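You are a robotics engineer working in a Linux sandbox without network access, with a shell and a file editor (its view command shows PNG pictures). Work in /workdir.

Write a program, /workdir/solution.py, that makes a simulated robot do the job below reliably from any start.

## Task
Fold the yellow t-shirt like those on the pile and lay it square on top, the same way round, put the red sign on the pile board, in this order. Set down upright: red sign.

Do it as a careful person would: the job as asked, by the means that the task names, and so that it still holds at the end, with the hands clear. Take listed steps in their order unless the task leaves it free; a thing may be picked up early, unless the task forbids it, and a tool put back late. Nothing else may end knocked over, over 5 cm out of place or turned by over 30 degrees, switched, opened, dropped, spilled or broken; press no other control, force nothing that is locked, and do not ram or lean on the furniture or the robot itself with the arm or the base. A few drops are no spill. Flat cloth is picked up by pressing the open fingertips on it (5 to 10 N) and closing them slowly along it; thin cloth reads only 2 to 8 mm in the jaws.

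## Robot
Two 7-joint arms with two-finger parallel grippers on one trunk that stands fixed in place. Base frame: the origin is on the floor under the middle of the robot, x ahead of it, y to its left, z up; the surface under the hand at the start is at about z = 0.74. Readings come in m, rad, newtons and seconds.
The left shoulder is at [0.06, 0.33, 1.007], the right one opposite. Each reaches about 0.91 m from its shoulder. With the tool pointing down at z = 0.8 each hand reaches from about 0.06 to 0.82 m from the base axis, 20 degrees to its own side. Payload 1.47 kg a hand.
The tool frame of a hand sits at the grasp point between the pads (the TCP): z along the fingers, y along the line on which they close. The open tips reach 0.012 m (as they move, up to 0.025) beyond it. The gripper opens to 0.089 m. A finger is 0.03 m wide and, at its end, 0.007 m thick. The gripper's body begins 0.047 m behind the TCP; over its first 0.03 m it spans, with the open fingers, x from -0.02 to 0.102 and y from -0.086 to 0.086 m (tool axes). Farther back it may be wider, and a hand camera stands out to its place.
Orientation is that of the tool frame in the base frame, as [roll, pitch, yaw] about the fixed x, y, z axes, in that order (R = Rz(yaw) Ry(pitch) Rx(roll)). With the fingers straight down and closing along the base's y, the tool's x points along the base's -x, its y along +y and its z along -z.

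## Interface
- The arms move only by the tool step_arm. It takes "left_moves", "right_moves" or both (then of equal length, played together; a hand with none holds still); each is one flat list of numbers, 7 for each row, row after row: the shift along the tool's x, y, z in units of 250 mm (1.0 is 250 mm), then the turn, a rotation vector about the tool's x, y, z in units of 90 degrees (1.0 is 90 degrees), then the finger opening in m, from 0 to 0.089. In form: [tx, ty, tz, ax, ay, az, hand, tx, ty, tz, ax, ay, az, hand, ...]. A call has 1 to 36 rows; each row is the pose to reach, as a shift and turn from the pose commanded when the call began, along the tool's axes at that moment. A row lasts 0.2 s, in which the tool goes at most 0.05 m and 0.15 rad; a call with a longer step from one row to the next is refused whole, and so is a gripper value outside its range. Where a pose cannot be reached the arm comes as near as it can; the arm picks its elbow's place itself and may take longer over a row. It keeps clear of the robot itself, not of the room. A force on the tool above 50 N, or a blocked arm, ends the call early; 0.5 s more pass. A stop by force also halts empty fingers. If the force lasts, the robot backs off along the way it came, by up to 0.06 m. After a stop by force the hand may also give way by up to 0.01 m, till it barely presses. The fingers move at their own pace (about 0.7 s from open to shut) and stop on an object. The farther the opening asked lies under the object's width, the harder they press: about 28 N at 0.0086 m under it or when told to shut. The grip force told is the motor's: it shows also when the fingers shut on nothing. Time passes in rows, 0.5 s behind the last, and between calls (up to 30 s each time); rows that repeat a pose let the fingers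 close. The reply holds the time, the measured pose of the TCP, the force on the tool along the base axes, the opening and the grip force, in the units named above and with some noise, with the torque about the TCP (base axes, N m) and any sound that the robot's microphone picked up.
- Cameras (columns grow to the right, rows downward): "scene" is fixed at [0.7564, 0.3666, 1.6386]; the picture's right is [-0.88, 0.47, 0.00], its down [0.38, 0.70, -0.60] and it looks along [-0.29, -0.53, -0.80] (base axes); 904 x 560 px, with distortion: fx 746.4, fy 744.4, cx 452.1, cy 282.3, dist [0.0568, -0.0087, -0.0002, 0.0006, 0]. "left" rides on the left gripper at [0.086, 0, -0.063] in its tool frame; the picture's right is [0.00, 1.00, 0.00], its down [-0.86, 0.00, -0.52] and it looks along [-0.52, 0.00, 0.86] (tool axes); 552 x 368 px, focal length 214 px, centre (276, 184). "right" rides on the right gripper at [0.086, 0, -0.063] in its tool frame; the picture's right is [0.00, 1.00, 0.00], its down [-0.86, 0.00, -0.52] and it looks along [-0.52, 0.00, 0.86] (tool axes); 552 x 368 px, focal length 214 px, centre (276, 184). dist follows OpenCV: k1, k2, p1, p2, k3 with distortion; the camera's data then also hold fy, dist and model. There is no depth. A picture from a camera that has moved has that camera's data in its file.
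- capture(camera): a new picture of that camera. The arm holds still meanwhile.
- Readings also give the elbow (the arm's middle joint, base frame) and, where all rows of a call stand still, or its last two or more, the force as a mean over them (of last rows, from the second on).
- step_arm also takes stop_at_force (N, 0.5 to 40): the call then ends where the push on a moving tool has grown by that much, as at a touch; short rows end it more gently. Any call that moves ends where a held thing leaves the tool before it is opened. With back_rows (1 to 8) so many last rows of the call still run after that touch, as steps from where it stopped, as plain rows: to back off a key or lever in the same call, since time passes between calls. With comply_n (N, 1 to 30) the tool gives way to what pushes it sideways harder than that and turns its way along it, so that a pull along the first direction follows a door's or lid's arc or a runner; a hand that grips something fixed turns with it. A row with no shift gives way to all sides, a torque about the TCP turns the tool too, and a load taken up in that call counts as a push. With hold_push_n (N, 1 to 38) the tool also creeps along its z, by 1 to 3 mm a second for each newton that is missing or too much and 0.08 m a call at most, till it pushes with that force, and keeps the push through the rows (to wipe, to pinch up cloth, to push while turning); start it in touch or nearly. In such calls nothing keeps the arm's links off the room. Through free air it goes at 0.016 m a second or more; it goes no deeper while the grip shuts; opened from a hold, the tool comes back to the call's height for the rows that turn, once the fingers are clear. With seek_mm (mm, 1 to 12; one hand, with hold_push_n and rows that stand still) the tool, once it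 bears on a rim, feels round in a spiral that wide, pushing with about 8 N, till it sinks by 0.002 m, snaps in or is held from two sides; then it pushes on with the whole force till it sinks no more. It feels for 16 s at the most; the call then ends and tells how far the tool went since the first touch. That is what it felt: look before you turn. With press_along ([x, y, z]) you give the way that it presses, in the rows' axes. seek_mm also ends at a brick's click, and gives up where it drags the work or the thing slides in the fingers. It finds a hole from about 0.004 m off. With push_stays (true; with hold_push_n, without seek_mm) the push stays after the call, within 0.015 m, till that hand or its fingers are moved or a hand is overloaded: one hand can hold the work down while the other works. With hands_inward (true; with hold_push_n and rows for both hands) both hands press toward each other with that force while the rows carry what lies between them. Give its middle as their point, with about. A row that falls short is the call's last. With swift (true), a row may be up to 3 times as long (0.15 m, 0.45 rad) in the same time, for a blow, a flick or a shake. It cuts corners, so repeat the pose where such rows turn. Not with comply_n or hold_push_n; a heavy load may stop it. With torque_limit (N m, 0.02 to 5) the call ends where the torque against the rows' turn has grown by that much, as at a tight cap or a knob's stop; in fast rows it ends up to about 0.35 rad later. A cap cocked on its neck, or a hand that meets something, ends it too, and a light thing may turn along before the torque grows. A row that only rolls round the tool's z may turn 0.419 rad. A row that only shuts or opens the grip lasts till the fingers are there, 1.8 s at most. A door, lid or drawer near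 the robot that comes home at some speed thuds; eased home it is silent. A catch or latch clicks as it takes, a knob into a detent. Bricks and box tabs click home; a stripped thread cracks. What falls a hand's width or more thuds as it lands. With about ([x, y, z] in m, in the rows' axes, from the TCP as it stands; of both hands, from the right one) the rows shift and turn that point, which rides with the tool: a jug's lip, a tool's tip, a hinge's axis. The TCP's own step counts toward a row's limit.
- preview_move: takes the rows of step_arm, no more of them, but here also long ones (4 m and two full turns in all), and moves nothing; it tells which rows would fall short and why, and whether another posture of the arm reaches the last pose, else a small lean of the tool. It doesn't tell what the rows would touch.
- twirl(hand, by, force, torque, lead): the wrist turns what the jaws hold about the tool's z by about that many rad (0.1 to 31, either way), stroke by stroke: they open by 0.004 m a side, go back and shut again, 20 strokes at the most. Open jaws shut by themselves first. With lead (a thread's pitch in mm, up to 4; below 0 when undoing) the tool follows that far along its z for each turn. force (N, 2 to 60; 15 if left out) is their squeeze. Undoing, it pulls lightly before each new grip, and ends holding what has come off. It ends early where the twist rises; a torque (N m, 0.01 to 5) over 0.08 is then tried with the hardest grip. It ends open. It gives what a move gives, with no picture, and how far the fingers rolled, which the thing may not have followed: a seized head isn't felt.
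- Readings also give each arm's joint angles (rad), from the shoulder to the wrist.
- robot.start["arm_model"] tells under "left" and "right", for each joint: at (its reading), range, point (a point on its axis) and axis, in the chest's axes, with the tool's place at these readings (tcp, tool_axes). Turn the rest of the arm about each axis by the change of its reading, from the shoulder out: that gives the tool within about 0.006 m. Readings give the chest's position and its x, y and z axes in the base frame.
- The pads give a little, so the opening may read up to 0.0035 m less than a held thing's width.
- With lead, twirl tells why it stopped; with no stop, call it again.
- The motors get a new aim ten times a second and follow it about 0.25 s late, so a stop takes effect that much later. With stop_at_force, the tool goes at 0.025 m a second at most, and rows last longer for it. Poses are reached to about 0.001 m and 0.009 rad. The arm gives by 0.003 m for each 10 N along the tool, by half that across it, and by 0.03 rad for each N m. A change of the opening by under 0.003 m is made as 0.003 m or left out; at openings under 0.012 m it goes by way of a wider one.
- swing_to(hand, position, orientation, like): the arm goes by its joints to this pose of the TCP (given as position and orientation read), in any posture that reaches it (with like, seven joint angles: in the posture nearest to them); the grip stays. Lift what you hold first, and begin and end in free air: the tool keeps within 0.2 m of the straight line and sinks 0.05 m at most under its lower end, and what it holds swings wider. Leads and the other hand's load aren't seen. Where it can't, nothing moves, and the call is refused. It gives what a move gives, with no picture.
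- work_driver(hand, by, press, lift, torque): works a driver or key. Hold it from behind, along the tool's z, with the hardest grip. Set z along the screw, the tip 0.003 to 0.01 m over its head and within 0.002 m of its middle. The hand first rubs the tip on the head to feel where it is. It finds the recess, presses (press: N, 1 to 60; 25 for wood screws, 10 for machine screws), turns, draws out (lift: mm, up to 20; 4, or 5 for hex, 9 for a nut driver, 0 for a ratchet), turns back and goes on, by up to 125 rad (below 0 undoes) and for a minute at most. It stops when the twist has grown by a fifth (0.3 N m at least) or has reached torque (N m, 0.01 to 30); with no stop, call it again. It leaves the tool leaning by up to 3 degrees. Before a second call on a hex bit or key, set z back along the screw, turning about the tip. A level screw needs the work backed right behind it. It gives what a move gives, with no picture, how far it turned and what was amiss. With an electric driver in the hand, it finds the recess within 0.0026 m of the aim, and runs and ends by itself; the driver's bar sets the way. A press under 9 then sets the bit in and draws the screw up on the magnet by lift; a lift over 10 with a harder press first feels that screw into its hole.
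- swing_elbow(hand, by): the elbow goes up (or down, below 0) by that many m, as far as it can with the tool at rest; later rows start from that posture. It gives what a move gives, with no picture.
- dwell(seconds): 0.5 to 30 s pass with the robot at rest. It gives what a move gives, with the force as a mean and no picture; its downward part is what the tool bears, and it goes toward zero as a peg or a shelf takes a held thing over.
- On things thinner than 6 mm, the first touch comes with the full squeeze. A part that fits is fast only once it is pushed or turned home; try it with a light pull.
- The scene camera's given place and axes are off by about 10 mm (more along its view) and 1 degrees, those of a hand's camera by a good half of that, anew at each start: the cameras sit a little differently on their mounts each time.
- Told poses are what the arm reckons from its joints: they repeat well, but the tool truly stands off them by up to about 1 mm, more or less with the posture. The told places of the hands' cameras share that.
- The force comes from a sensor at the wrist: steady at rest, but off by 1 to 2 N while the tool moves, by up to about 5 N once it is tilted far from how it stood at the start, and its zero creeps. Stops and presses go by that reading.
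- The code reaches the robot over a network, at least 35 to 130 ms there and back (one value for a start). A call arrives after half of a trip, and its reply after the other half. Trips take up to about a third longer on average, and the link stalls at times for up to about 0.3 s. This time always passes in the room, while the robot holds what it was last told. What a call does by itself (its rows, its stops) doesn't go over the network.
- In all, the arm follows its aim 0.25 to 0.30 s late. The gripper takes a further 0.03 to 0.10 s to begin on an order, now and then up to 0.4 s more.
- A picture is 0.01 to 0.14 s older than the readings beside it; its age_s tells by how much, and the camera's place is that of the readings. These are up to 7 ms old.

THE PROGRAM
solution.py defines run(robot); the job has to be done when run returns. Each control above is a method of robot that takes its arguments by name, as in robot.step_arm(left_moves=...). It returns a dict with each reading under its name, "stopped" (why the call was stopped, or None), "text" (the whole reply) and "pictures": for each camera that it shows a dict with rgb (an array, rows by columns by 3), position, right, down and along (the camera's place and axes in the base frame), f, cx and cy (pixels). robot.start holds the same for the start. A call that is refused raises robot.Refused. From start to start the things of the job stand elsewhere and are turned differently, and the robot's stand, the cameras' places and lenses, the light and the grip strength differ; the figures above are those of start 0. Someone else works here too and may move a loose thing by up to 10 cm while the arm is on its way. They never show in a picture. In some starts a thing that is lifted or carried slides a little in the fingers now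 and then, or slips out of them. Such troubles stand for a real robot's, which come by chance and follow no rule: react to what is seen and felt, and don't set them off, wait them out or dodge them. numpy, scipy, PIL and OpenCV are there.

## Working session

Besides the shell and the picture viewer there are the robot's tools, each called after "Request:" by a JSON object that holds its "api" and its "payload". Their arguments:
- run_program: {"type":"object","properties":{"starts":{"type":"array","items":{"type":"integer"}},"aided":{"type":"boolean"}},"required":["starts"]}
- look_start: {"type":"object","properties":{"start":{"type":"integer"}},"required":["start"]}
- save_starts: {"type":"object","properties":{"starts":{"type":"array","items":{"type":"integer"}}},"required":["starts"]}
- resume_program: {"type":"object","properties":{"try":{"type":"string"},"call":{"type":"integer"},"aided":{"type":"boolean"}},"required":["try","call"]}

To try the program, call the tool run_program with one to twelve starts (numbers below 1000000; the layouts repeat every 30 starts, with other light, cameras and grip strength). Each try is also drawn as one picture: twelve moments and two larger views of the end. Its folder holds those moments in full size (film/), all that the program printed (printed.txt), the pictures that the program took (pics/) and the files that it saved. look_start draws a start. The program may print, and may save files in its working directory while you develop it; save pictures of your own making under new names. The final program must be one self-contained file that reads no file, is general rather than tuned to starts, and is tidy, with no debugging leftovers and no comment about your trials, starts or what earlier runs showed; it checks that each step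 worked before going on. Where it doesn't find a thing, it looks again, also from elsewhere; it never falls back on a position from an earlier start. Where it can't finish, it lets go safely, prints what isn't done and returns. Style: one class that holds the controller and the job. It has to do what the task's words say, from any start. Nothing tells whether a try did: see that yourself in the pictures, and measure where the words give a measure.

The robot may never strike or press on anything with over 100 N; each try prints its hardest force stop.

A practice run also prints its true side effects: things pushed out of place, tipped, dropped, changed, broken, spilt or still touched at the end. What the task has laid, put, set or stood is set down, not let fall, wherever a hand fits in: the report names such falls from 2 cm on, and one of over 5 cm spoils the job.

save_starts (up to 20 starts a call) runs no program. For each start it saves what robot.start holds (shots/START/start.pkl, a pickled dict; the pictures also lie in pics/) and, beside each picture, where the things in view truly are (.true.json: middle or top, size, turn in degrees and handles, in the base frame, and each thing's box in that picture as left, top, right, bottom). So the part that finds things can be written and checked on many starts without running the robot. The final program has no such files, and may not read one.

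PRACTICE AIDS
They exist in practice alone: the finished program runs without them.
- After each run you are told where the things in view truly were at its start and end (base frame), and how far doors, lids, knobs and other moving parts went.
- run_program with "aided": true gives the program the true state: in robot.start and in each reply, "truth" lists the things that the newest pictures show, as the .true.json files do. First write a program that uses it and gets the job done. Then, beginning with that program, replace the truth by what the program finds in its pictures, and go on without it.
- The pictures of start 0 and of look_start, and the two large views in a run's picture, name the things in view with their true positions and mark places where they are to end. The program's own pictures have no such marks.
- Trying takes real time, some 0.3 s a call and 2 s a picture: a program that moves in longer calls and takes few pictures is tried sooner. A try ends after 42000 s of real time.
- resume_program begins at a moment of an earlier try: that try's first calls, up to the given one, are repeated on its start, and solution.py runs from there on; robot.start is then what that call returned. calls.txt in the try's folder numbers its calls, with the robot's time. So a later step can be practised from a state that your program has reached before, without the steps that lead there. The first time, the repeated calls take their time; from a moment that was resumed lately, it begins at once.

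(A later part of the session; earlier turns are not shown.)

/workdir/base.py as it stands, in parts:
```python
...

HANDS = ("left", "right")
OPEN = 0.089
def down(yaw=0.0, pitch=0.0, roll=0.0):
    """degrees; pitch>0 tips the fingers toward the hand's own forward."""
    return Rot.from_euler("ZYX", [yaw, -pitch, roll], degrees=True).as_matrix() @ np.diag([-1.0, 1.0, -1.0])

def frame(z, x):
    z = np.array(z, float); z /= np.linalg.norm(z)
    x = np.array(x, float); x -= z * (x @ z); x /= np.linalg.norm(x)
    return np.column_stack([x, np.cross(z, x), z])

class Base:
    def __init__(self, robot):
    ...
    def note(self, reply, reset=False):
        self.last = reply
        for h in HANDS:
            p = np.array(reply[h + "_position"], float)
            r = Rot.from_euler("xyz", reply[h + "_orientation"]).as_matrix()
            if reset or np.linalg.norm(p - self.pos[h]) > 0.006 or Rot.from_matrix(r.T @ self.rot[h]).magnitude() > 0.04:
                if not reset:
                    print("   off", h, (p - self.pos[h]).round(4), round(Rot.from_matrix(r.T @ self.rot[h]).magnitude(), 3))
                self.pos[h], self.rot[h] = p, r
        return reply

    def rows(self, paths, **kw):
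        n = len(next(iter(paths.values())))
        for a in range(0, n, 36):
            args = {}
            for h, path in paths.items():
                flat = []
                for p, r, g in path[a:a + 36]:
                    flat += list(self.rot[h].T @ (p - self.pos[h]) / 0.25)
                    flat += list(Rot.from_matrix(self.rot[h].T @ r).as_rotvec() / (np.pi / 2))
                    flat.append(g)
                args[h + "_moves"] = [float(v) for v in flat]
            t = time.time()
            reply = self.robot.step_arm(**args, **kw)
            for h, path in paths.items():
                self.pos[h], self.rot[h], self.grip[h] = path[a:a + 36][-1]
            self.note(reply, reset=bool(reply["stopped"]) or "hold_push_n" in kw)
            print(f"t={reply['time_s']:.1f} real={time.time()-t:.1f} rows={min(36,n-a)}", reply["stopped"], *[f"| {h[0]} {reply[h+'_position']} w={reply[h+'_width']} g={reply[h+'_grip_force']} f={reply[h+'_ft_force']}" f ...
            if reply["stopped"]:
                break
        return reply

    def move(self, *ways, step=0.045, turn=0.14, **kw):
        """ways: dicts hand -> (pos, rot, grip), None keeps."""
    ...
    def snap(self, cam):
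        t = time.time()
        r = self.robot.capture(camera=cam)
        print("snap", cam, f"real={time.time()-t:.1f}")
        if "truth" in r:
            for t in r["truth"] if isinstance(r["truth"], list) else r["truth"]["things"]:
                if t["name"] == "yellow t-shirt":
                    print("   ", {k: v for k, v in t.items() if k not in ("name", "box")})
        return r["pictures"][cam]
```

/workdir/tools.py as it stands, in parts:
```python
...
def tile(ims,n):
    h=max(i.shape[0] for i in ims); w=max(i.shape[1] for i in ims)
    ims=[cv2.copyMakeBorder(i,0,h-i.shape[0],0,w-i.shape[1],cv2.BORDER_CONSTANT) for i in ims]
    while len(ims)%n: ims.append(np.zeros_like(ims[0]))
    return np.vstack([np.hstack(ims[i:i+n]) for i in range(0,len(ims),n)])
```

Request:
{"api": "run_program", "payload": {"starts": [0,15,11], "aided": true}}

```text
start 0: the program ran to its end; ended at 39 s after 24 calls; force stops 0; side effects: yellow tee is still touched; picture: runs/004_start0/film.png
truly, at the start (base frame, m): yellow t-shirt middle [0.561, 0.078, 0.774], its own corners (two of the hem, then the upper outer ends) [[0.62, 0.084, 0.742], [0.579, 0.079, 0.741], [0.524, 0.176, 0.741], [0.607, 0.002, 0.741]], the middle of its top edge [0.468, 0.085, 0.741], 20% lying open; red sign middle [0.397, -0.24, 0.758], turned -90.0 degrees; pile board top [0.637, -0.315, 0.749], turned -98.0 degrees; shirt basket middle [0.585, 0.359, 0.765], turned -71.0 degrees; pile board middle [0.637, -0.315, 0.744], turned -98.0 degrees; folded yellow t-shirt middle [0.684, -0.316, 0.78], turned -97.0 degrees; folded yellow t-shirt middle [0.677, -0.322, 0.759], turned -99.0 degrees
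truly, at the end (base frame, m): yellow t-shirt middle [0.507, 0.082, 1.137], its own corners (two of the hem, then the upper outer ends) [[0.523, 0.133, 1.054], [0.511, 0.356, 1.193], [0.488, 0.192, 0.938], [0.511, -0.197, 1.177]], the middle of its top edge [0.502, -0.049, 1.033], 16% lying open; red sign middle [0.397, -0.24, 0.758], turned -90.0 degrees; pile board top [0.637, -0.315, 0.749], turned -98.0 degrees
, 0.038, 1.377]], 'lies_open': 0.12, 'neck': [0.514, 0.012, 1.222]}
t=27.1 real=33.1 rows=6 None | l [0.5566, 0.189, 0.9607] w=0.0885 g=0.1 f=[0.1, 0.0, 0.1]
snap left {'centre': [0.505, 0.083, 1.178], 'top_z': 1.421, 'own_corners': [[0.49, 0.011, 1.106], [0.541, 0.102, 0.939], [0.482, 0.076, 0.983], [0.511, 0.037, 1.377]], 'lies_open': 0.12, 'neck': [0.515, 0.015, 1.221]}
t=33.8 real=124.1 rows=4 None | l [0.5396, 0.0911, 0.9596] w=0.003 g=13.5 f=[0.3, -0.4, 0.2]
snap left {'centre': [0.504, 0.075, 1.178], 'top_z': 1.421, 'own_corners': [[0.493, 0.005, 1.107], [0.54, 0.097, 0.947], [0.473, 0.066, 0.983], [0.511, 0.038, 1.377]], 'lies_open': 0.11, 'neck': [0.518, 0.012, 1.223]}
t=36.2 real=36.9 rows=8 None | l [0.5102, 0.3199, 1.2001] w=0.003 g=12.9 f=[0.2, -0.8, -0.1] | r [0.5102, -0.1601, 1.1994] w=0.0046 g=5.0 f=[0.0, -0.4, 1.5]
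snap scene {'centre': [0.503, 0.084, 1.123], 'top_z': 1.231, 'own_corners': [[0.525, 0.137, 1.032], [0.511, 0.331, 1.192], [0.491, 0.189, 0.92], [0.511, -0.172, 1.177]], 'lies_open': 0.19, 'neck': [0.491, -0.05, 1.025]}
snap left {'centre': [0.504, 0.084, 1.123], 'top_z': 1.231, 'own_corners': [[0.527, 0.137, 1.032], [0.511, 0.331, 1.192], [0.492, 0.189, 0.92], [0.511, -0.172, 1.177]], 'lies_open': 0.19, 'neck': [0.49, -0.05, 1.025]}
snap right {'centre': [0.504, 0.084, 1.123], 'top_z': 1.23, 'own_corners': [[0.525, 0.136, 1.033], [0.511, 0.331, 1.192], [0.49, 0.189, 0.92], [0.511, -0.172, 1.177]], 'lies_open': 0.2, 'neck': [0.487, -0.05, 1.026]}
t=38.4 real=30.8 rows=12 stopped in row 4 (right hand): the force on the tool changed by as much as was asked; the commanded pose now lies on the row's line, as far along as the tool got | l [0.5106, 0.345, 1.2001] w=0.003 g=13.7 f=[0.1, -2.8, -0.1] | r [0.5105, -0.1845, 1.1997] w=0.0046 g=5.8 f=[0.0, 1.5, 1.4]
snap scene {'centre': [0.507, 0.082, 1.137], 'top_z': 1.229, 'own_corners': [[0.533, 0.133, 1.055], [0.511, 0.356, 1.193], [0.496, 0.192, 0.938], [0.511, -0.197, 1.177]], 'lies_open': 0.16, 'neck': [0.502, -0.049, 1.034]}
snap left {'centre': [0.507, 0.083, 1.136], 'top_z': 1.229, 'own_corners': [[0.532, 0.134, 1.054], [0.511, 0.356, 1.193], [0.493, 0.192, 0.936], [0.511, -0.197, 1.177]], 'lies_open': 0.16, 'neck': [0.501, -0.05, 1.032]}
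snap right {'centre': [0.507, 0.082, 1.136], 'top_z': 1.229, 'own_corners': [[0.525, 0.133, 1.054], [0.511, 0.356, 1.193], [0.489, 0.192, 0.937], [0.511, -0.197, 1.177]], 'lies_open': 0.16, 'neck': [0.502, -0.049, 1.033]}
wall 1798775495.5986772

start 15: the program crashed; ended at 12 s after 13 calls; force stops 0; side effects: yellow tee is still touched; picture: runs/004_start15/film.png
truly, at the start (base frame, m): yellow t-shirt middle [0.519, 0.082, 0.774], its own corners (two of the hem, then the upper outer ends) [[0.46, 0.076, 0.742], [0.501, 0.081, 0.741], [0.556, -0.016, 0.741], [0.473, 0.158, 0.741]], the middle of its top edge [0.612, 0.075, 0.741], 21% lying open; red sign middle [0.347, -0.24, 0.758], turned -90.0 degrees; pile board top [0.604, -0.286, 0.749], turned -86.0 degrees; pile board middle [0.604, -0.286, 0.744], turned -86.0 degrees; folded yellow t-shirt middle [0.65, -0.278, 0.78], turned -85.0 degrees; folded yellow t-shirt middle [0.645, -0.284, 0.759], turned -87.0 degrees
truly, at the end (base frame, m): yellow t-shirt middle [0.517, 0.108, 0.774], its own corners (two of the hem, then the upper outer ends) [[0.46, 0.076, 0.742], [0.501, 0.081, 0.741], [0.572, 0.008, 0.744], [0.476, 0.192, 0.779]], the middle of its top edge [0.601, 0.097, 0.742], 20% lying open; red sign middle [0.347, -0.24, 0.758], turned -90.0 degrees; pile board top [0.604, -0.286, 0.749], turned -86.0 degrees; folded yellow t-shirt middle [0.65, -0.278, 0.78], turned -85.0 degrees; pile board middle [0.604, -0.286, 0.744], turned -86.0 degrees; folded yellow t-shirt middle [0.645, -0.284, 0.759], turned -87.0 degrees; shirt basket middle [0.704, 0.479, 0.765], turned -89.0 degrees
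eft hand): the force on the tool changed by as much as was asked; the commanded pose now lies on the row's line, as far along as the tool got | l [0.4796, 0.1497, 0.7678] w=0.05 g=0.4 f=[-0.4, 0.0, 3.4]
snap left {'centre': [0.52, 0.083, 0.773], 'top_z': 0.858, 'own_corners': [[0.46, 0.076, 0.742], [0.501, 0.081, 0.741], [0.556, -0.016, 0.741], [0.474, 0.158, 0.741]], 'lies_open': 0.2, 'neck': [0.613, 0.074, 0.741]}
t=7.9 real=95.0 rows=6 None | l [0.4797, 0.1489, 0.7701] w=0.0084 g=27.7 f=[0.0, 0.0, 6.4]
t=8.9 real=33.4 rows=2 None | l [0.476, 0.1896, 0.797] w=0.0084 g=28.1 f=[-0.2, -0.4, -0.1]
snap left {'centre': [0.517, 0.108, 0.774], 'top_z': 0.849, 'own_corners': [[0.46, 0.076, 0.742], [0.501, 0.081, 0.741], [0.572, 0.008, 0.744], [0.476, 0.192, 0.779]], 'lies_open': 0.2, 'neck': [0.601, 0.097, 0.742]}
   off right [-0.0777 -0.1851  0.1125] 0.962
t=10.7 real=54.1 rows=12 None | r [0.4748, -0.2017, 0.9525] w=0.05 g=0.1 f=[0.0, -0.1, 0.4]
snap right {'centre': [0.517, 0.108, 0.774], 'top_z': 0.848, 'own_corners': [[0.46, 0.076, 0.742], [0.501, 0.081, 0.741], [0.572, 0.008, 0.744], [0.476, 0.192, 0.779]], 'lies_open': 0.2, 'neck': [0.601, 0.097, 0.742]}
   off right [-0.0776 -0.1946  0.1867] 0.003
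t=11.6 real=25.2 rows=7 None | r [0.4749, -0.2012, 0.9517] w=0.05 g=0.0 f=[0.1, -0.5, 0.1]
   off right [-0.046  -0.1133  0.1262] 0.014
t=12.3 real=24.9 rows=36 None | r [0.4747, -0.1997, 0.95] w=0.05 g=0.1 f=[0.1, -0.5, 0.4]
Traceback (most recent call last):
  File "solution.py", line 151, in run
    (A if abs(x - 0.4527) < 0.001 or abs(x - 0.4447) < 0.001 else B)(b)
    ~~~~~~~~~~~~~~~~~~~~~~~~~~~~~~~~~~~~~~~~~~~~~~~~~~~~~~~~~~~~~~~~^^^
  File "solution.py", line 138, in B
    b.move({h: ([p[0], p[1], 0.735],)}, step=0.005, stop_at_force=5)
    ~~~~~~^^^^^^^^^^^^^^^^^^^^^^^^^^^^^^^^^^^^^^^^^^^^^^^^^^^^^^^^^^
  File "solution.py", line 78, in move
    return self.rows(paths, **kw)
           ~~~~~~~~~^^^^^^^^^^^^^
  File "solution.py", line 50, in rows
    reply = self.robot.step_arm(**args, **kw)
Refused: row 1 steps farther than a row can; nothing moved

start 11: the program ran to its end; ended at 29 s after 24 calls; force stops 0; side effects: yellow tee is still touched; picture: runs/004_start11/film.png
truly, at the start (base frame, m): yellow t-shirt middle [0.519, 0.082, 0.774], its own corners (two of the hem, then the upper outer ends) [[0.46, 0.076, 0.742], [0.501, 0.081, 0.741], [0.556, -0.016, 0.741], [0.473, 0.158, 0.741]], the middle of its top edge [0.612, 0.075, 0.741], 21% lying open; red sign middle [0.345, -0.273, 0.758], turned -72.0 degrees; pile board top [0.565, -0.294, 0.749], turned -91.0 degrees; folded yellow t-shirt middle [0.611, -0.29, 0.78], turned -90.0 degrees; pile board middle [0.565, -0.294, 0.744], turned -91.0 degrees; folded yellow t-shirt middle [0.606, -0.296, 0.759], turned -93.0 degrees; shirt basket middle [0.594, 0.453, 0.765], turned -77.0 degrees
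truly, at the end (base frame, m): yellow t-shirt middle [0.468, 0.074, 1.138], its own corners (two of the hem, then the upper outer ends) [[0.482, 0.099, 1.049], [0.47, 0.36, 1.18], [0.453, 0.197, 0.943], [0.469, -0.213, 1.191]], the middle of its top edge [0.461, -0.044, 1.028], 15% lying open; red sign middle [0.345, -0.273, 0.758], turned -72.0 degrees; pile board top [0.565, -0.294, 0.749], turned -91.0 degrees
], [0.469, 0.041, 1.422]], 'lies_open': 0.11, 'neck': [0.487, 0.039, 1.247]}
t=21.1 real=36.2 rows=5 None | l [0.5095, 0.2153, 1.0227] w=0.0887 g=0.0 f=[-0.3, 0.0, 0.1]
snap left {'centre': [0.464, 0.102, 1.222], 'top_z': 1.465, 'own_corners': [[0.53, 0.113, 1.16], [0.506, 0.123, 1.002], [0.471, 0.075, 1.014], [0.469, 0.041, 1.422]], 'lies_open': 0.11, 'neck': [0.49, 0.044, 1.246]}
t=24.3 real=72.1 rows=4 None | l [0.5053, 0.1114, 1.0227] w=0.0024 g=25.9 f=[-0.1, 0.1, -0.2]
snap left {'centre': [0.465, 0.097, 1.222], 'top_z': 1.465, 'own_corners': [[0.531, 0.104, 1.16], [0.506, 0.108, 1.001], [0.468, 0.066, 1.015], [0.469, 0.041, 1.422]], 'lies_open': 0.11, 'neck': [0.487, 0.04, 1.247]}
t=26.8 real=57.6 rows=8 None | l [0.4689, 0.3192, 1.1998] w=0.0024 g=26.1 f=[0.0, -0.9, -0.4] | r [0.4682, -0.1594, 1.1992] w=0.0024 g=28.0 f=[0.4, 0.8, -3.9]
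snap scene {'centre': [0.464, 0.085, 1.13], 'top_z': 1.229, 'own_corners': [[0.493, 0.099, 1.027], [0.469, 0.33, 1.18], [0.451, 0.221, 0.942], [0.469, -0.183, 1.188]], 'lies_open': 0.17, 'neck': [0.467, -0.029, 1.017]}
snap left {'centre': [0.465, 0.085, 1.13], 'top_z': 1.23, 'own_corners': [[0.487, 0.099, 1.026], [0.469, 0.331, 1.181], [0.454, 0.222, 0.942], [0.469, -0.183, 1.188]], 'lies_open': 0.17, 'neck': [0.464, -0.029, 1.016]}
snap right {'centre': [0.466, 0.085, 1.13], 'top_z': 1.23, 'own_corners': [[0.487, 0.1, 1.025], [0.469, 0.331, 1.181], [0.455, 0.222, 0.942], [0.469, -0.183, 1.188]], 'lies_open': 0.17, 'neck': [0.464, -0.029, 1.017]}
t=29.2 real=45.9 rows=12 stopped in row 4 (right hand): the force on the tool changed by as much as was asked; the commanded pose now lies on the row's line, as far along as the tool got | l [0.47, 0.3487, 1.1992] w=0.0024 g=26.9 f=[0.0, -2.9, -0.4] | r [0.4684, -0.1893, 1.2006] w=0.0024 g=27.4 f=[0.2, 2.6, -4.1]
snap scene {'centre': [0.468, 0.074, 1.138], 'top_z': 1.232, 'own_corners': [[0.487, 0.1, 1.05], [0.47, 0.36, 1.18], [0.455, 0.198, 0.943], [0.469, -0.213, 1.191]], 'lies_open': 0.15, 'neck': [0.454, -0.042, 1.028]}
snap left {'centre': [0.468, 0.074, 1.138], 'top_z': 1.23, 'own_corners': [[0.485, 0.1, 1.049], [0.47, 0.36, 1.18], [0.452, 0.198, 0.944], [0.469, -0.213, 1.191]], 'lies_open': 0.15, 'neck': [0.458, -0.044, 1.028]}
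snap right {'centre': [0.468, 0.074, 1.138], 'top_z': 1.232, 'own_corners': [[0.482, 0.099, 1.049], [0.47, 0.36, 1.18], [0.453, 0.197, 0.943], [0.469, -0.213, 1.191]], 'lies_open': 0.14, 'neck': [0.461, -0.044, 1.028]}
wall 1798775354.7776873
```

```bash
cd /workdir; grep wall runs/*/printed.txt
```

```text
runs/004_start0/printed.txt:wall 1798774714.696165
runs/004_start0/printed.txt:wall 1798775495.5986772
runs/004_start11/printed.txt:wall 1798774711.32446
runs/004_start11/printed.txt:wall 1798775354.7776873
runs/004_start15/printed.txt:wall 1798774712.2405238
```

```bash
cd /workdir; cut -c1-230 runs/004_start0/printed.txt | head -22; ls runs/004_start0/pics/*.png | xargs -n1 basename | tr '\n' ' '; python3 -c "
from tools import *
import glob
a=[cv2.imread(f) for f in sorted(glob.glob('runs/004_start11/pics/*.png'))[3:]]
a=[cv2.resize(i,(552,368),interpolation=cv2.INTER_AREA) for i in a]
cv2.imwrite('v/a.png',tile(a,3))"
```

```text
wall 1798774714.696165
t=3.8 real=4.1 rows=15 None | l [0.5613, 0.078, 0.9203] w=0.0502 g=0.0 f=[0.0, 0.0, 0.0] | r [0.5115, -0.3009, 1.0499] w=0.0889 g=0.0 f=[-0.6, -1.2, 2.5]
t=10.1 real=164.5 rows=15 None | l [0.5113, 0.0792, 1.2799] w=0.0046 g=28.0 f=[0.2, -0.2, -0.5]
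snap right {'centre': [0.512, 0.046, 1.164], 'top_z': 1.294, 'own_corners': [[0.52, 0.069, 1.085], [0.506, 0.045, 1.161], [0.442, 0.026, 1.06], [0.582, 0.018, 1.02]], 'lies_open': 0.14, 'neck': [0.495, -0.007, 1.085]}
t=12.0 real=47.9 rows=6 None | r [0.5826, -0.0824, 1.0396] w=0.0889 g=0.1 f=[-0.5, -1.1, 2.0]
snap right {'centre': [0.512, 0.046, 1.164], 'top_z': 1.294, 'own_corners': [[0.519, 0.067, 1.085], [0.506, 0.044, 1.161], [0.442, 0.02, 1.061], [0.582, 0.022, 1.02]], 'lies_open': 0.14, 'neck': [0.497, -0.009, 1.085]}
t=18.7 real=179.6 rows=4 None | r [0.5817, 0.0323, 1.0398] w=0.0046 g=4.7 f=[-0.2, -0.8, 2.3]
snap right {'centre': [0.513, 0.051, 1.164], 'top_z': 1.294, 'own_corners': [[0.516, 0.071, 1.084], [0.503, 0.044, 1.161], [0.44, 0.012, 1.062], [0.582, 0.04, 1.015]], 'lies_open': 0.12, 'neck': [0.505, -0.002, 1.083]}
   off left [ 0.     -0.0655 -0.0245] 0.264
   off right [-0.0009 -0.0345 -0.0779] 0.084
t=23.3 real=101.3 rows=15 None | l [0.511, 0.3945, 1.2255] w=0.0885 g=0.1 f=[0.4, -0.3, 0.1] | r [0.5101, 0.0455, 1.4021] w=0.0046 g=5.6 f=[0.1, -0.8, 1.4]
snap left {'centre': [0.509, 0.075, 1.178], 'top_z': 1.421, 'own_corners': [[0.484, 0.004, 1.108], [0.564, 0.079, 0.941], [0.486, 0.067, 0.984], [0.511, 0.038, 1.377]], 'lies_open': 0.12, 'neck': [0.512, 0.01, 1.223]}
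snap scene {'centre': [0.507, 0.079, 1.178], 'top_z': 1.421, 'own_corners': [[0.486, 0.006, 1.107], [0.554, 0.087, 0.94], [0.482, 0.071, 0.983], [0.511, 0.038, 1.377]], 'lies_open': 0.12, 'neck': [0.513, 0.011, 1.222]}
t=25.3 real=32.1 rows=6 None | l [0.5117, 0.4096, 0.98] w=0.0885 g=0.0 f=[0.5, -0.1, -0.1]
snap left {'centre': [0.507, 0.079, 1.177], 'top_z': 1.421, 'own_corners': [[0.489, 0.007, 1.107], [0.557, 0.09, 0.94], [0.481, 0.07, 0.983], [0.511, 0.038, 1.377]], 'lies_open': 0.12, 'neck': [0.514, 0.012, 1.222]}
t=27.1 real=33.1 rows=6 None | l [0.5566, 0.189, 0.9607] w=0.0885 g=0.1 f=[0.1, 0.0, 0.1]
snap left {'centre': [0.505, 0.083, 1.178], 'top_z': 1.421, 'own_corners': [[0.49, 0.011, 1.106], [0.541, 0.102, 0.939], [0.482, 0.076, 0.983], [0.511, 0.037, 1.377]], 'lies_open': 0.12, 'neck': [0.515, 0.015, 1.221]}
t=33.8 real=124.1 rows=4 None | l [0.5396, 0.0911, 0.9596] w=0.003 g=13.5 f=[0.3, -0.4, 0.2]
snap left {'centre': [0.504, 0.075, 1.178], 'top_z': 1.421, 'own_corners': [[0.493, 0.005, 1.107], [0.54, 0.097, 0.947], [0.473, 0.066, 0.983], [0.511, 0.038, 1.377]], 'lies_open': 0.11, 'neck': [0.518, 0.012, 1.223]}
t=36.2 real=36.9 rows=8 None | l [0.5102, 0.3199, 1.2001] w=0.003 g=12.9 f=[0.2, -0.8, -0.1] | r [0.5102, -0.1601, 1.1994] w=0.0046 g=5.0 f=[0.0, -0.4, 1.5]
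snap scene {'centre': [0.503, 0.084, 1.123], 'top_z': 1.231, 'own_corners': [[0.525, 0.137, 1.032], [0.511, 0.331, 1.192], [0.491, 0.189, 0.92], [0.511, -0.172, 1.177]], 'lies_open': 0.19, 'neck': [0.491, -0.05, 1.025]}
snap left {'centre': [0.504, 0.084, 1.123], 'top_z': 1.231, 'own_corners': [[0.527, 0.137, 1.032], [0.511, 0.331, 1.192], [0.492, 0.189, 0.92], [0.511, -0.172, 1.177]], 'lies_open': 0.19, 'neck': [0.49, -0.05, 1.025]}
000_left.png 000_right.png 000_scene.png 004_right.png 006_right.png 009_right.png 011_left.png 012_scene.png 014_left.png 016_left.png 019_left.png 021_scene.png 022_left.png 023_right.png 025_scene.png 026_left.png 027_right.png 
```

View /workdir/v/a.png

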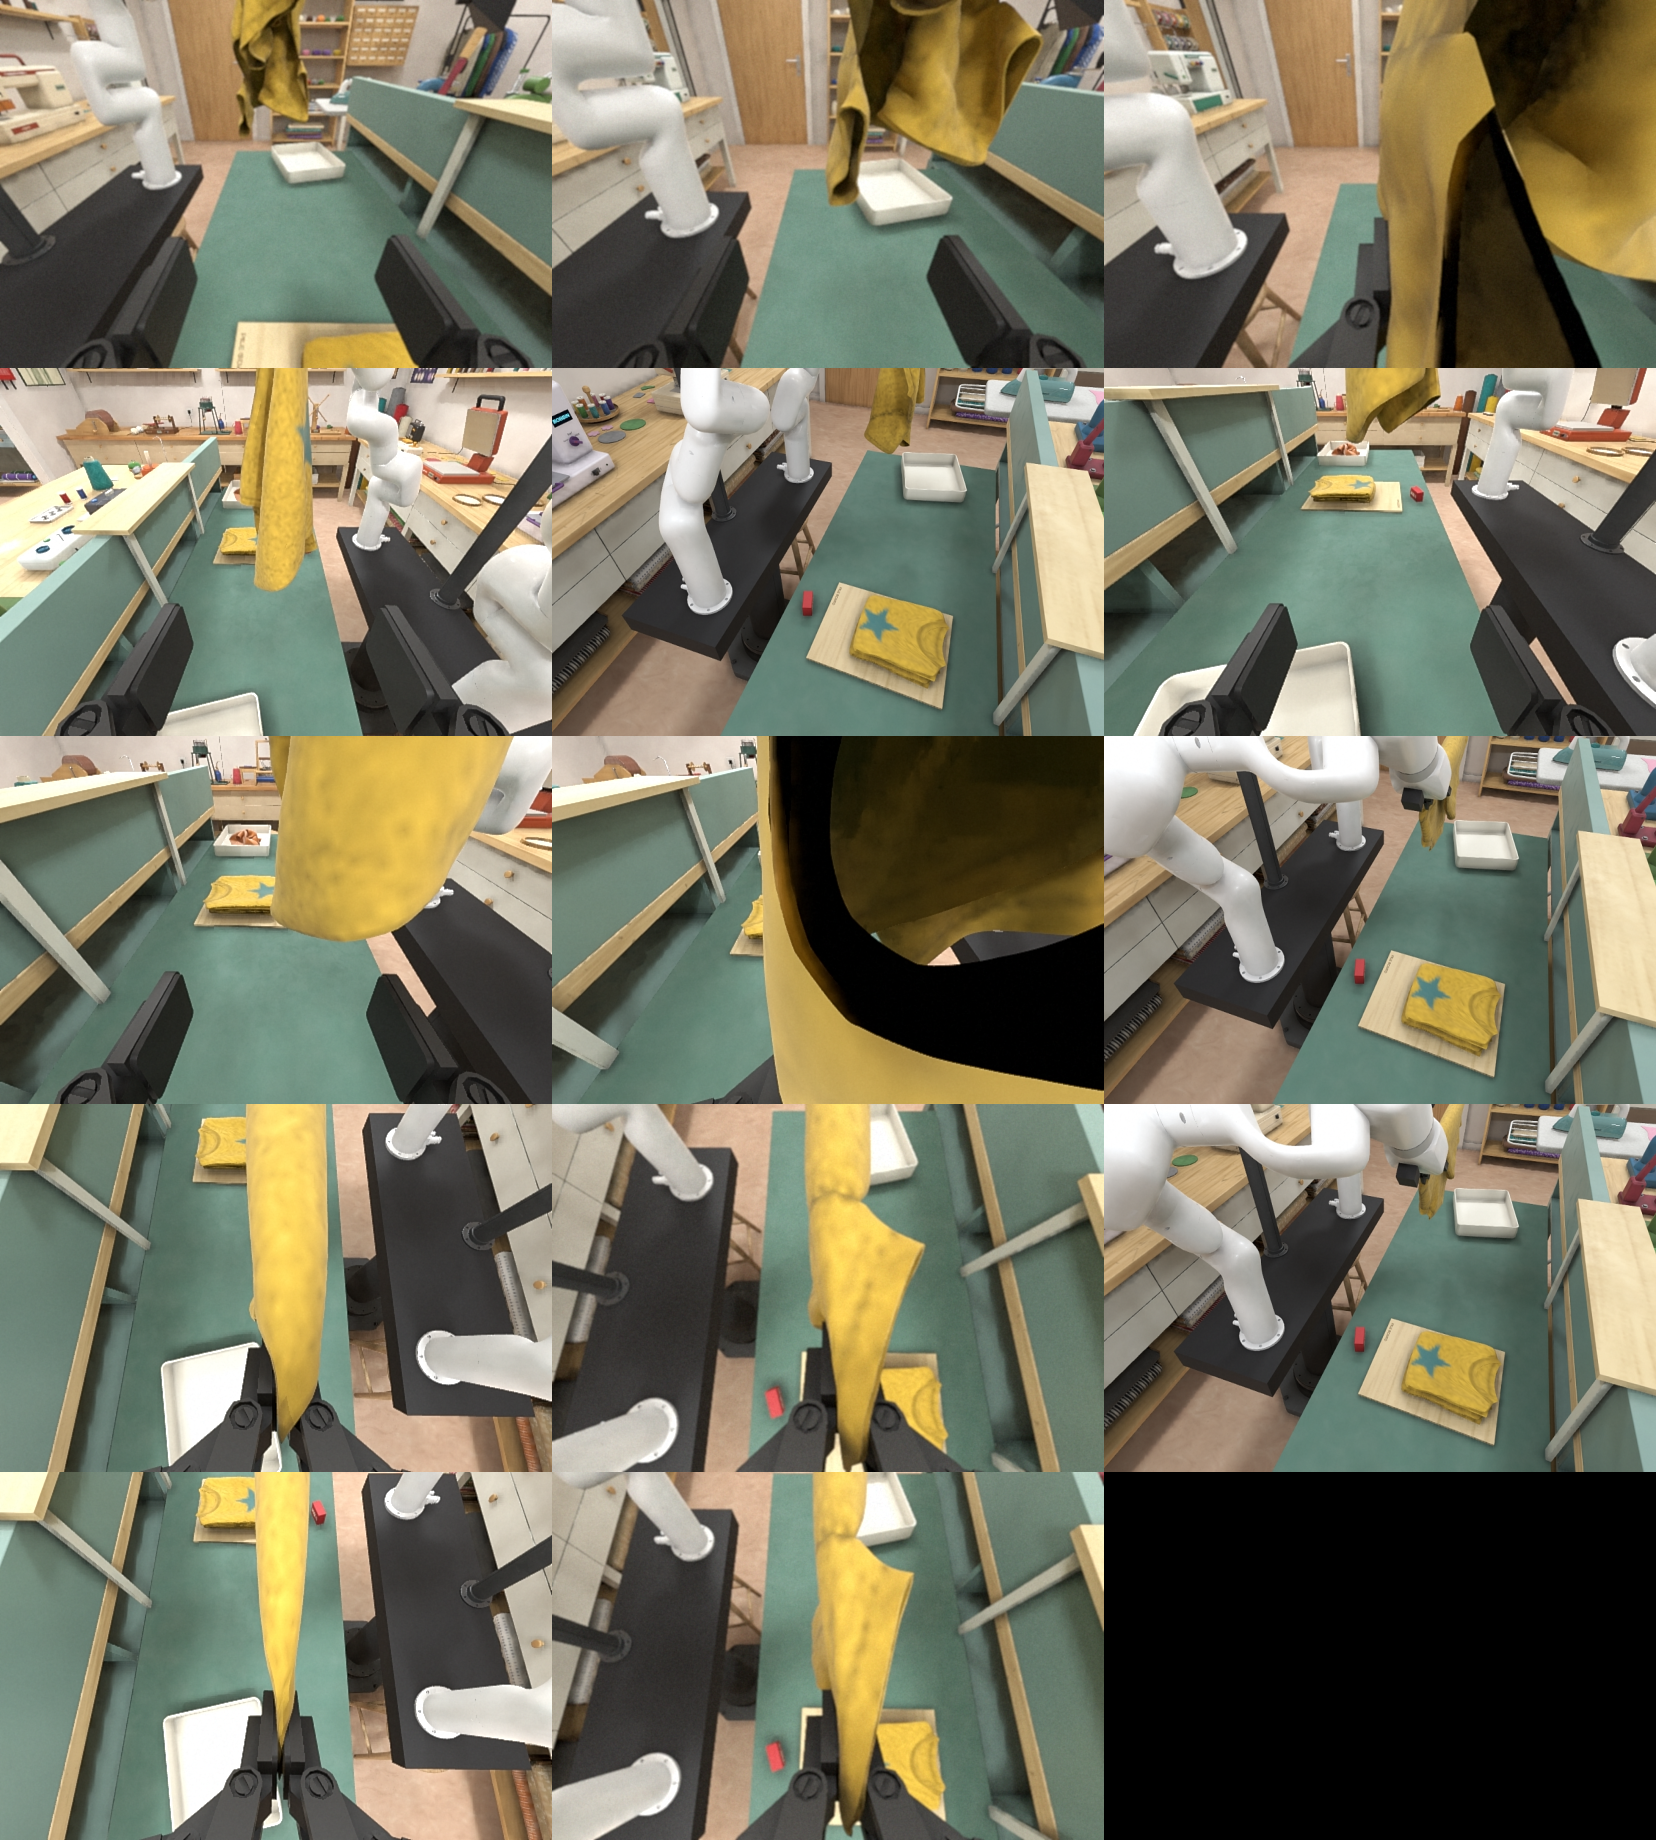

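```bash
cd /workdir; cut -c1-260 runs/004_start15/printed.txt | grep -v snap| head -12; python3 -c "
from tools import *
a=[cv2.imread(f) for f in sorted(glob.glob('runs/004_start15/film/*.png'))]
b=[cv2.imread(f) for f in sorted(glob.glob('runs/004_start15/pics/*.png'))[3:]]
a=[cv2.resize(i,(552,368),interpolation=cv2.INTER_AREA) for i in [a[4],a[-1]]+b]
cv2.imwrite('v/a.png',tile(a,3))"
```

```text
wall 1798774712.2405238
t=3.0 real=3.4 rows=12 None | l [0.4776, 0.1605, 0.8395] w=0.05 g=0.0 f=[0.0, -0.2, 0.0]
t=4.1 real=13.9 rows=2 None | l [0.4793, 0.1498, 0.7675] w=0.0504 g=0.7 f=[-0.4, 1.3, 6.5]
t=5.1 real=27.4 rows=7 stopped in row 2 (left hand): the force on the tool changed by as much as was asked; the commanded pose now lies on the row's line, as far along as the tool got | l [0.4796, 0.1497, 0.7678] w=0.05 g=0.4 f=[-0.4, 0.0, 3.4]
t=7.9 real=95.0 rows=6 None | l [0.4797, 0.1489, 0.7701] w=0.0084 g=27.7 f=[0.0, 0.0, 6.4]
t=8.9 real=33.4 rows=2 None | l [0.476, 0.1896, 0.797] w=0.0084 g=28.1 f=[-0.2, -0.4, -0.1]
   off right [-0.0777 -0.1851  0.1125] 0.962
t=10.7 real=54.1 rows=12 None | r [0.4748, -0.2017, 0.9525] w=0.05 g=0.1 f=[0.0, -0.1, 0.4]
   off right [-0.0776 -0.1946  0.1867] 0.003
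t=11.6 real=25.2 rows=7 None | r [0.4749, -0.2012, 0.9517] w=0.05 g=0.0 f=[0.1, -0.5, 0.1]
   off right [-0.046  -0.1133  0.1262] 0.014
t=12.3 real=24.9 rows=36 None | r [0.4747, -0.1997, 0.95] w=0.05 g=0.1 f=[0.1, -0.5, 0.4]
```

View /workdir/v/a.png

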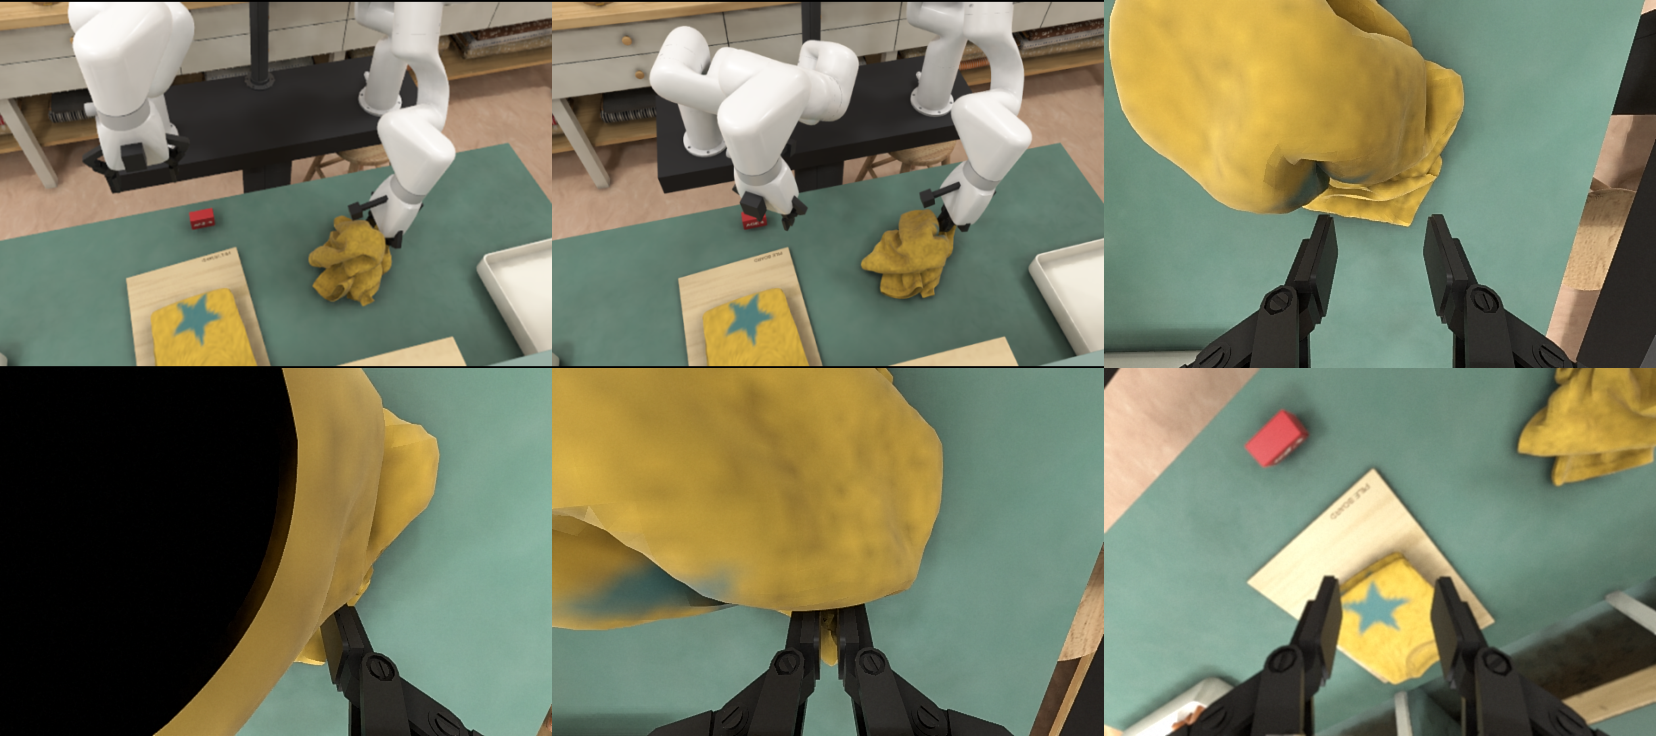

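```bash
cd /workdir; python3 - <<'E'
s=open('base.py').read()
s=s.replace('HANDS = ("left", "right")','''HANDS = ("left", "right")
SIDE = {"left": 1, "right": -1}
LOG = open("log.txt", "w")
def log(*a):
    print(*a, file=LOG, flush=True)
def inward(h, tilt):
    a = np.radians(tilt); s = SIDE[h]
    return frame([0, -s * np.sin(a), -np.cos(a)], [0, -s * np.cos(a), np.sin(a)])
def hand(h, yaw, lean=(0, 0)):
    """yaw mirrored per hand: 0 camera near, 90 inward, 180 far, 270 outward; lean: fingers toward +x, +y (deg)."""
    v = np.radians([lean[1], -lean[0], 0.0])
    return Rot.from_rotvec(v).as_matrix() @ down(SIDE[h] * yaw)''')
s=s.replace('print("   off"','log("   off"').replace('print(f"t=','log(f"t=').replace('print("snap"','log("snap"').replace('print("   ", {k','log("   ", {k')
s=s.replace('''f={reply[h+'_ft_force']}"''','''f={reply[h+'_ft_force']} q={np.round(reply[h+'_joint angles'],1).tolist()}"''')
s=s.replace('''            if reply["stopped"]:
                break''','''            for line in reply["text"].split("\\n"):
                if not line.startswith(("time_s", "left_", "right_", "chest ", "left joints", "right joints")):
                    log("      TEXT", line)
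            if reply["stopped"] or any(np.linalg.norm(self.pos[h] - paths[h][a:a + 36][-1][0]) > 0.02 for h in paths):
                break''')
s+='''
    def swing(self, h, p, r, like):
        reply = self.robot.swing_to(hand=h, position=list(map(float, p)), orientation=Rot.from_matrix(r).as_euler("xyz").tolist(), like=like)
        self.note(reply, True)
        log("swing", h, reply["time_s"], reply[h + "_joint angles"], reply["stopped"])
'''
open('base.py','w').write(s)
E
cat > e.py <<'E'
def run(robot):
    b = Base(robot)
    for h in ("right", "left"):
        b.swing(h, [0.42, SIDE[h] * 0.3, 1.1], hand(h, 90), [0.1, -0.3, 0, 1.8, 0, 1.0, -1.4])
    def T(name, *ways, **kw):
        log("#", name)
        b.move(*ways, **kw)
    L, R = "left", "right"
    T("hold/look", {L: ([0.44, 0.08, 1.33], inward(L, 30)), R: ([0.44, -0.25, 0.92], inward(R, 90))})
    T("take", {R: ([0.44, 0.08, 0.92],)})
    T("swap", {R: ([0.44, -0.05, 1.2], inward(R, 45)), L: ([0.44, 0.22, 1.1], inward(L, 45))}, {R: ([0.44, 0.08, 1.38], inward(R, 40)), L: ([0.44, 0.38, 0.95], inward(L, 90))})
    T("take", {L: ([0.44, 0.08, 0.92],)})
    T("stretch", {R: ([0.44, -0.2, 1.2], inward(R, 20)), L: ([0.44, 0.3, 1.2], inward(L, 20))})
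    T("far", {R: ([0.68, -0.18, 1.18], hand(R, 90, (35, 0))), L: ([0.68, 0.26, 1.18], hand(L, 90, (35, 0)))})
    T("near", {R: ([0.3, -0.18, 0.9], hand(R, 90, (0, 0))), L: ([0.3, 0.26, 0.9], hand(L, 90, (0, 0)))})
    T("up", {R: ([0.45, -0.18, 1.2], hand(R, 90, (0, 0))), L: ([0.45, 0.26, 1.2], hand(L, 90, (0, 0)))})
    T("tandem L far, high", {R: ([0.33, -0.1, 1.2], hand(R, 45, (0, 0))), L: ([0.62, 0.2, 1.2], hand(L, 135, (20, 0)))},{R: ([0.28, 0.08, 1.2], hand(R, 180, (0, 0))), L: ([0.7, 0.08, 1.2], hand(L, 180, (35, 0)))})
    b.snap("scene")
    T("tandem L far, low", {R: ([0.33, 0.08, 0.9], hand(R, 180, (0, 0))), L: ([0.72, 0.08, 0.9], hand(L, 180, (20, 0)))})
    T("tandem L far, right side", {R: ([0.35, -0.19, 0.9],), L: ([0.72, -0.11, 0.9],)})
    T("tandem L far, left side", {R: ([0.35, 0.27, 0.9],), L: ([0.72, 0.19, 0.9],)})
    b.snap("scene")
    T("apart", {R: ([0.45, -0.2, 0.95],hand(R,180)), L: ([0.55, 0.25, 0.95],hand(L,180))})
    T("tandem R far", {L: ([0.35, 0.27, 0.9],hand(L,180)), R: ([0.72, 0.19, 0.9],hand(R,180,(20,0)))})
    T("tandem R far, right side", {L: ([0.35, -0.19, 0.9],), R: ([0.72, -0.11, 0.9],)})
    b.snap("scene")
    T("apart", {R: ([0.55, -0.2, 0.95],hand(R,180)), L: ([0.45, 0.25, 0.95],hand(L,180))})
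    T("out", {R: ([0.45, -0.1, 0.95],hand(R,270), 0.04), L: ([0.45, 0.2, 0.95],hand(L,270), 0.04)})
    T("close", {R: ([0.35, 0.03, 0.9],), L: ([0.35, 0.07, 0.9],)}, step=0.01)
    T("close lean", {R: ([0.35, -0.02, 0.9], hand(R,270,(0,20))), L: ([0.35, 0.12, 0.9], hand(L,270,(0,-20)))})
    T("closer lean", {R: ([0.35, 0.03, 0.9],), L: ([0.35, 0.07, 0.9],)}, step=0.01)
    T("pile", {R: ([0.35, -0.02, 0.95],), L: ([0.35, 0.12, 0.95],)}, {R: ([0.55, -0.39, 1.05], hand(R,270,(20,15))), L: ([0.55, -0.25, 1.05], hand(L,270,(20,-20)))},
       {R: ([0.77, -0.39, 0.83], hand(R,270,(40,15))), L: ([0.77, -0.25, 0.83], hand(L,270,(40,-20)))})
    b.snap("scene")
E
cat base.py e.py > solution.py
```

```text
(no output)
```

Request:
{"api": "run_program", "payload": {"starts": [14]}}

```text
start 14: the program ran to its end; ended at 75 s after 27 calls; force stops 0; side effects: none; picture: runs/005_start14/film.png
truly, at the start (base frame, m): yellow t-shirt middle [0.519, 0.082, 0.774], its own corners (two of the hem, then the upper outer ends) [[0.46, 0.076, 0.742], [0.501, 0.081, 0.741], [0.556, -0.016, 0.741], [0.473, 0.158, 0.741]], the middle of its top edge [0.612, 0.075, 0.741], 21% lying open; red sign middle [0.347, -0.24, 0.758], turned -90.0 degrees; pile board top [0.602, -0.312, 0.749], turned -102.0 degrees; folded yellow t-shirt middle [0.649, -0.318, 0.78], turned -101.0 degrees; pile board middle [0.602, -0.312, 0.744], turned -102.0 degrees; folded yellow t-shirt middle [0.642, -0.322, 0.759], turned -104.0 degrees
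truly, at the end (base frame, m): yellow t-shirt middle [0.519, 0.082, 0.774], its own corners (two of the hem, then the upper outer ends) [[0.46, 0.076, 0.742], [0.501, 0.081, 0.741], [0.556, -0.016, 0.741], [0.473, 0.158, 0.741]], the middle of its top edge [0.612, 0.075, 0.741], 21% lying open; red sign middle [0.347, -0.24, 0.758], turned -90.0 degrees; pile board top [0.602, -0.312, 0.749], turned -102.0 degrees; folded yellow t-shirt middle [0.649, -0.318, 0.78], turned -101.0 degrees; folded yellow t-shirt middle [0.642, -0.322, 0.759], turned -104.0 degrees; pile board middle [0.602, -0.312, 0.744], turned -102.0 degrees; label printer cord middle [0.966, -0.247, 0.899]; bobbin winder cord middle [0.997, -0.056, 0.897]; label printer lid middle [1.112, -0.34, 0.965], turned to -0.0 degrees (shut 0.0, open 100.0); orange napkin middle [0.658, -0.794, 0.767], its own corners [[0.652, -0.703, 0.745], [0.598, -0.785, 0.745], [0.678, -0.941, 0.745], [0.711, -0.717, 0.745]], 30% lying open; label printer middle [1.172, -0.34, 0.92], turned 90.0 degrees; napkin basket middle [0.67, -0.81, 0.765], turned -90.0 degrees
truly, parts that move: label printer lid turns from 0 (shut) to 100 (open) degrees: -0 at the start, -0 to -0 on the way, -0 at the end
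```

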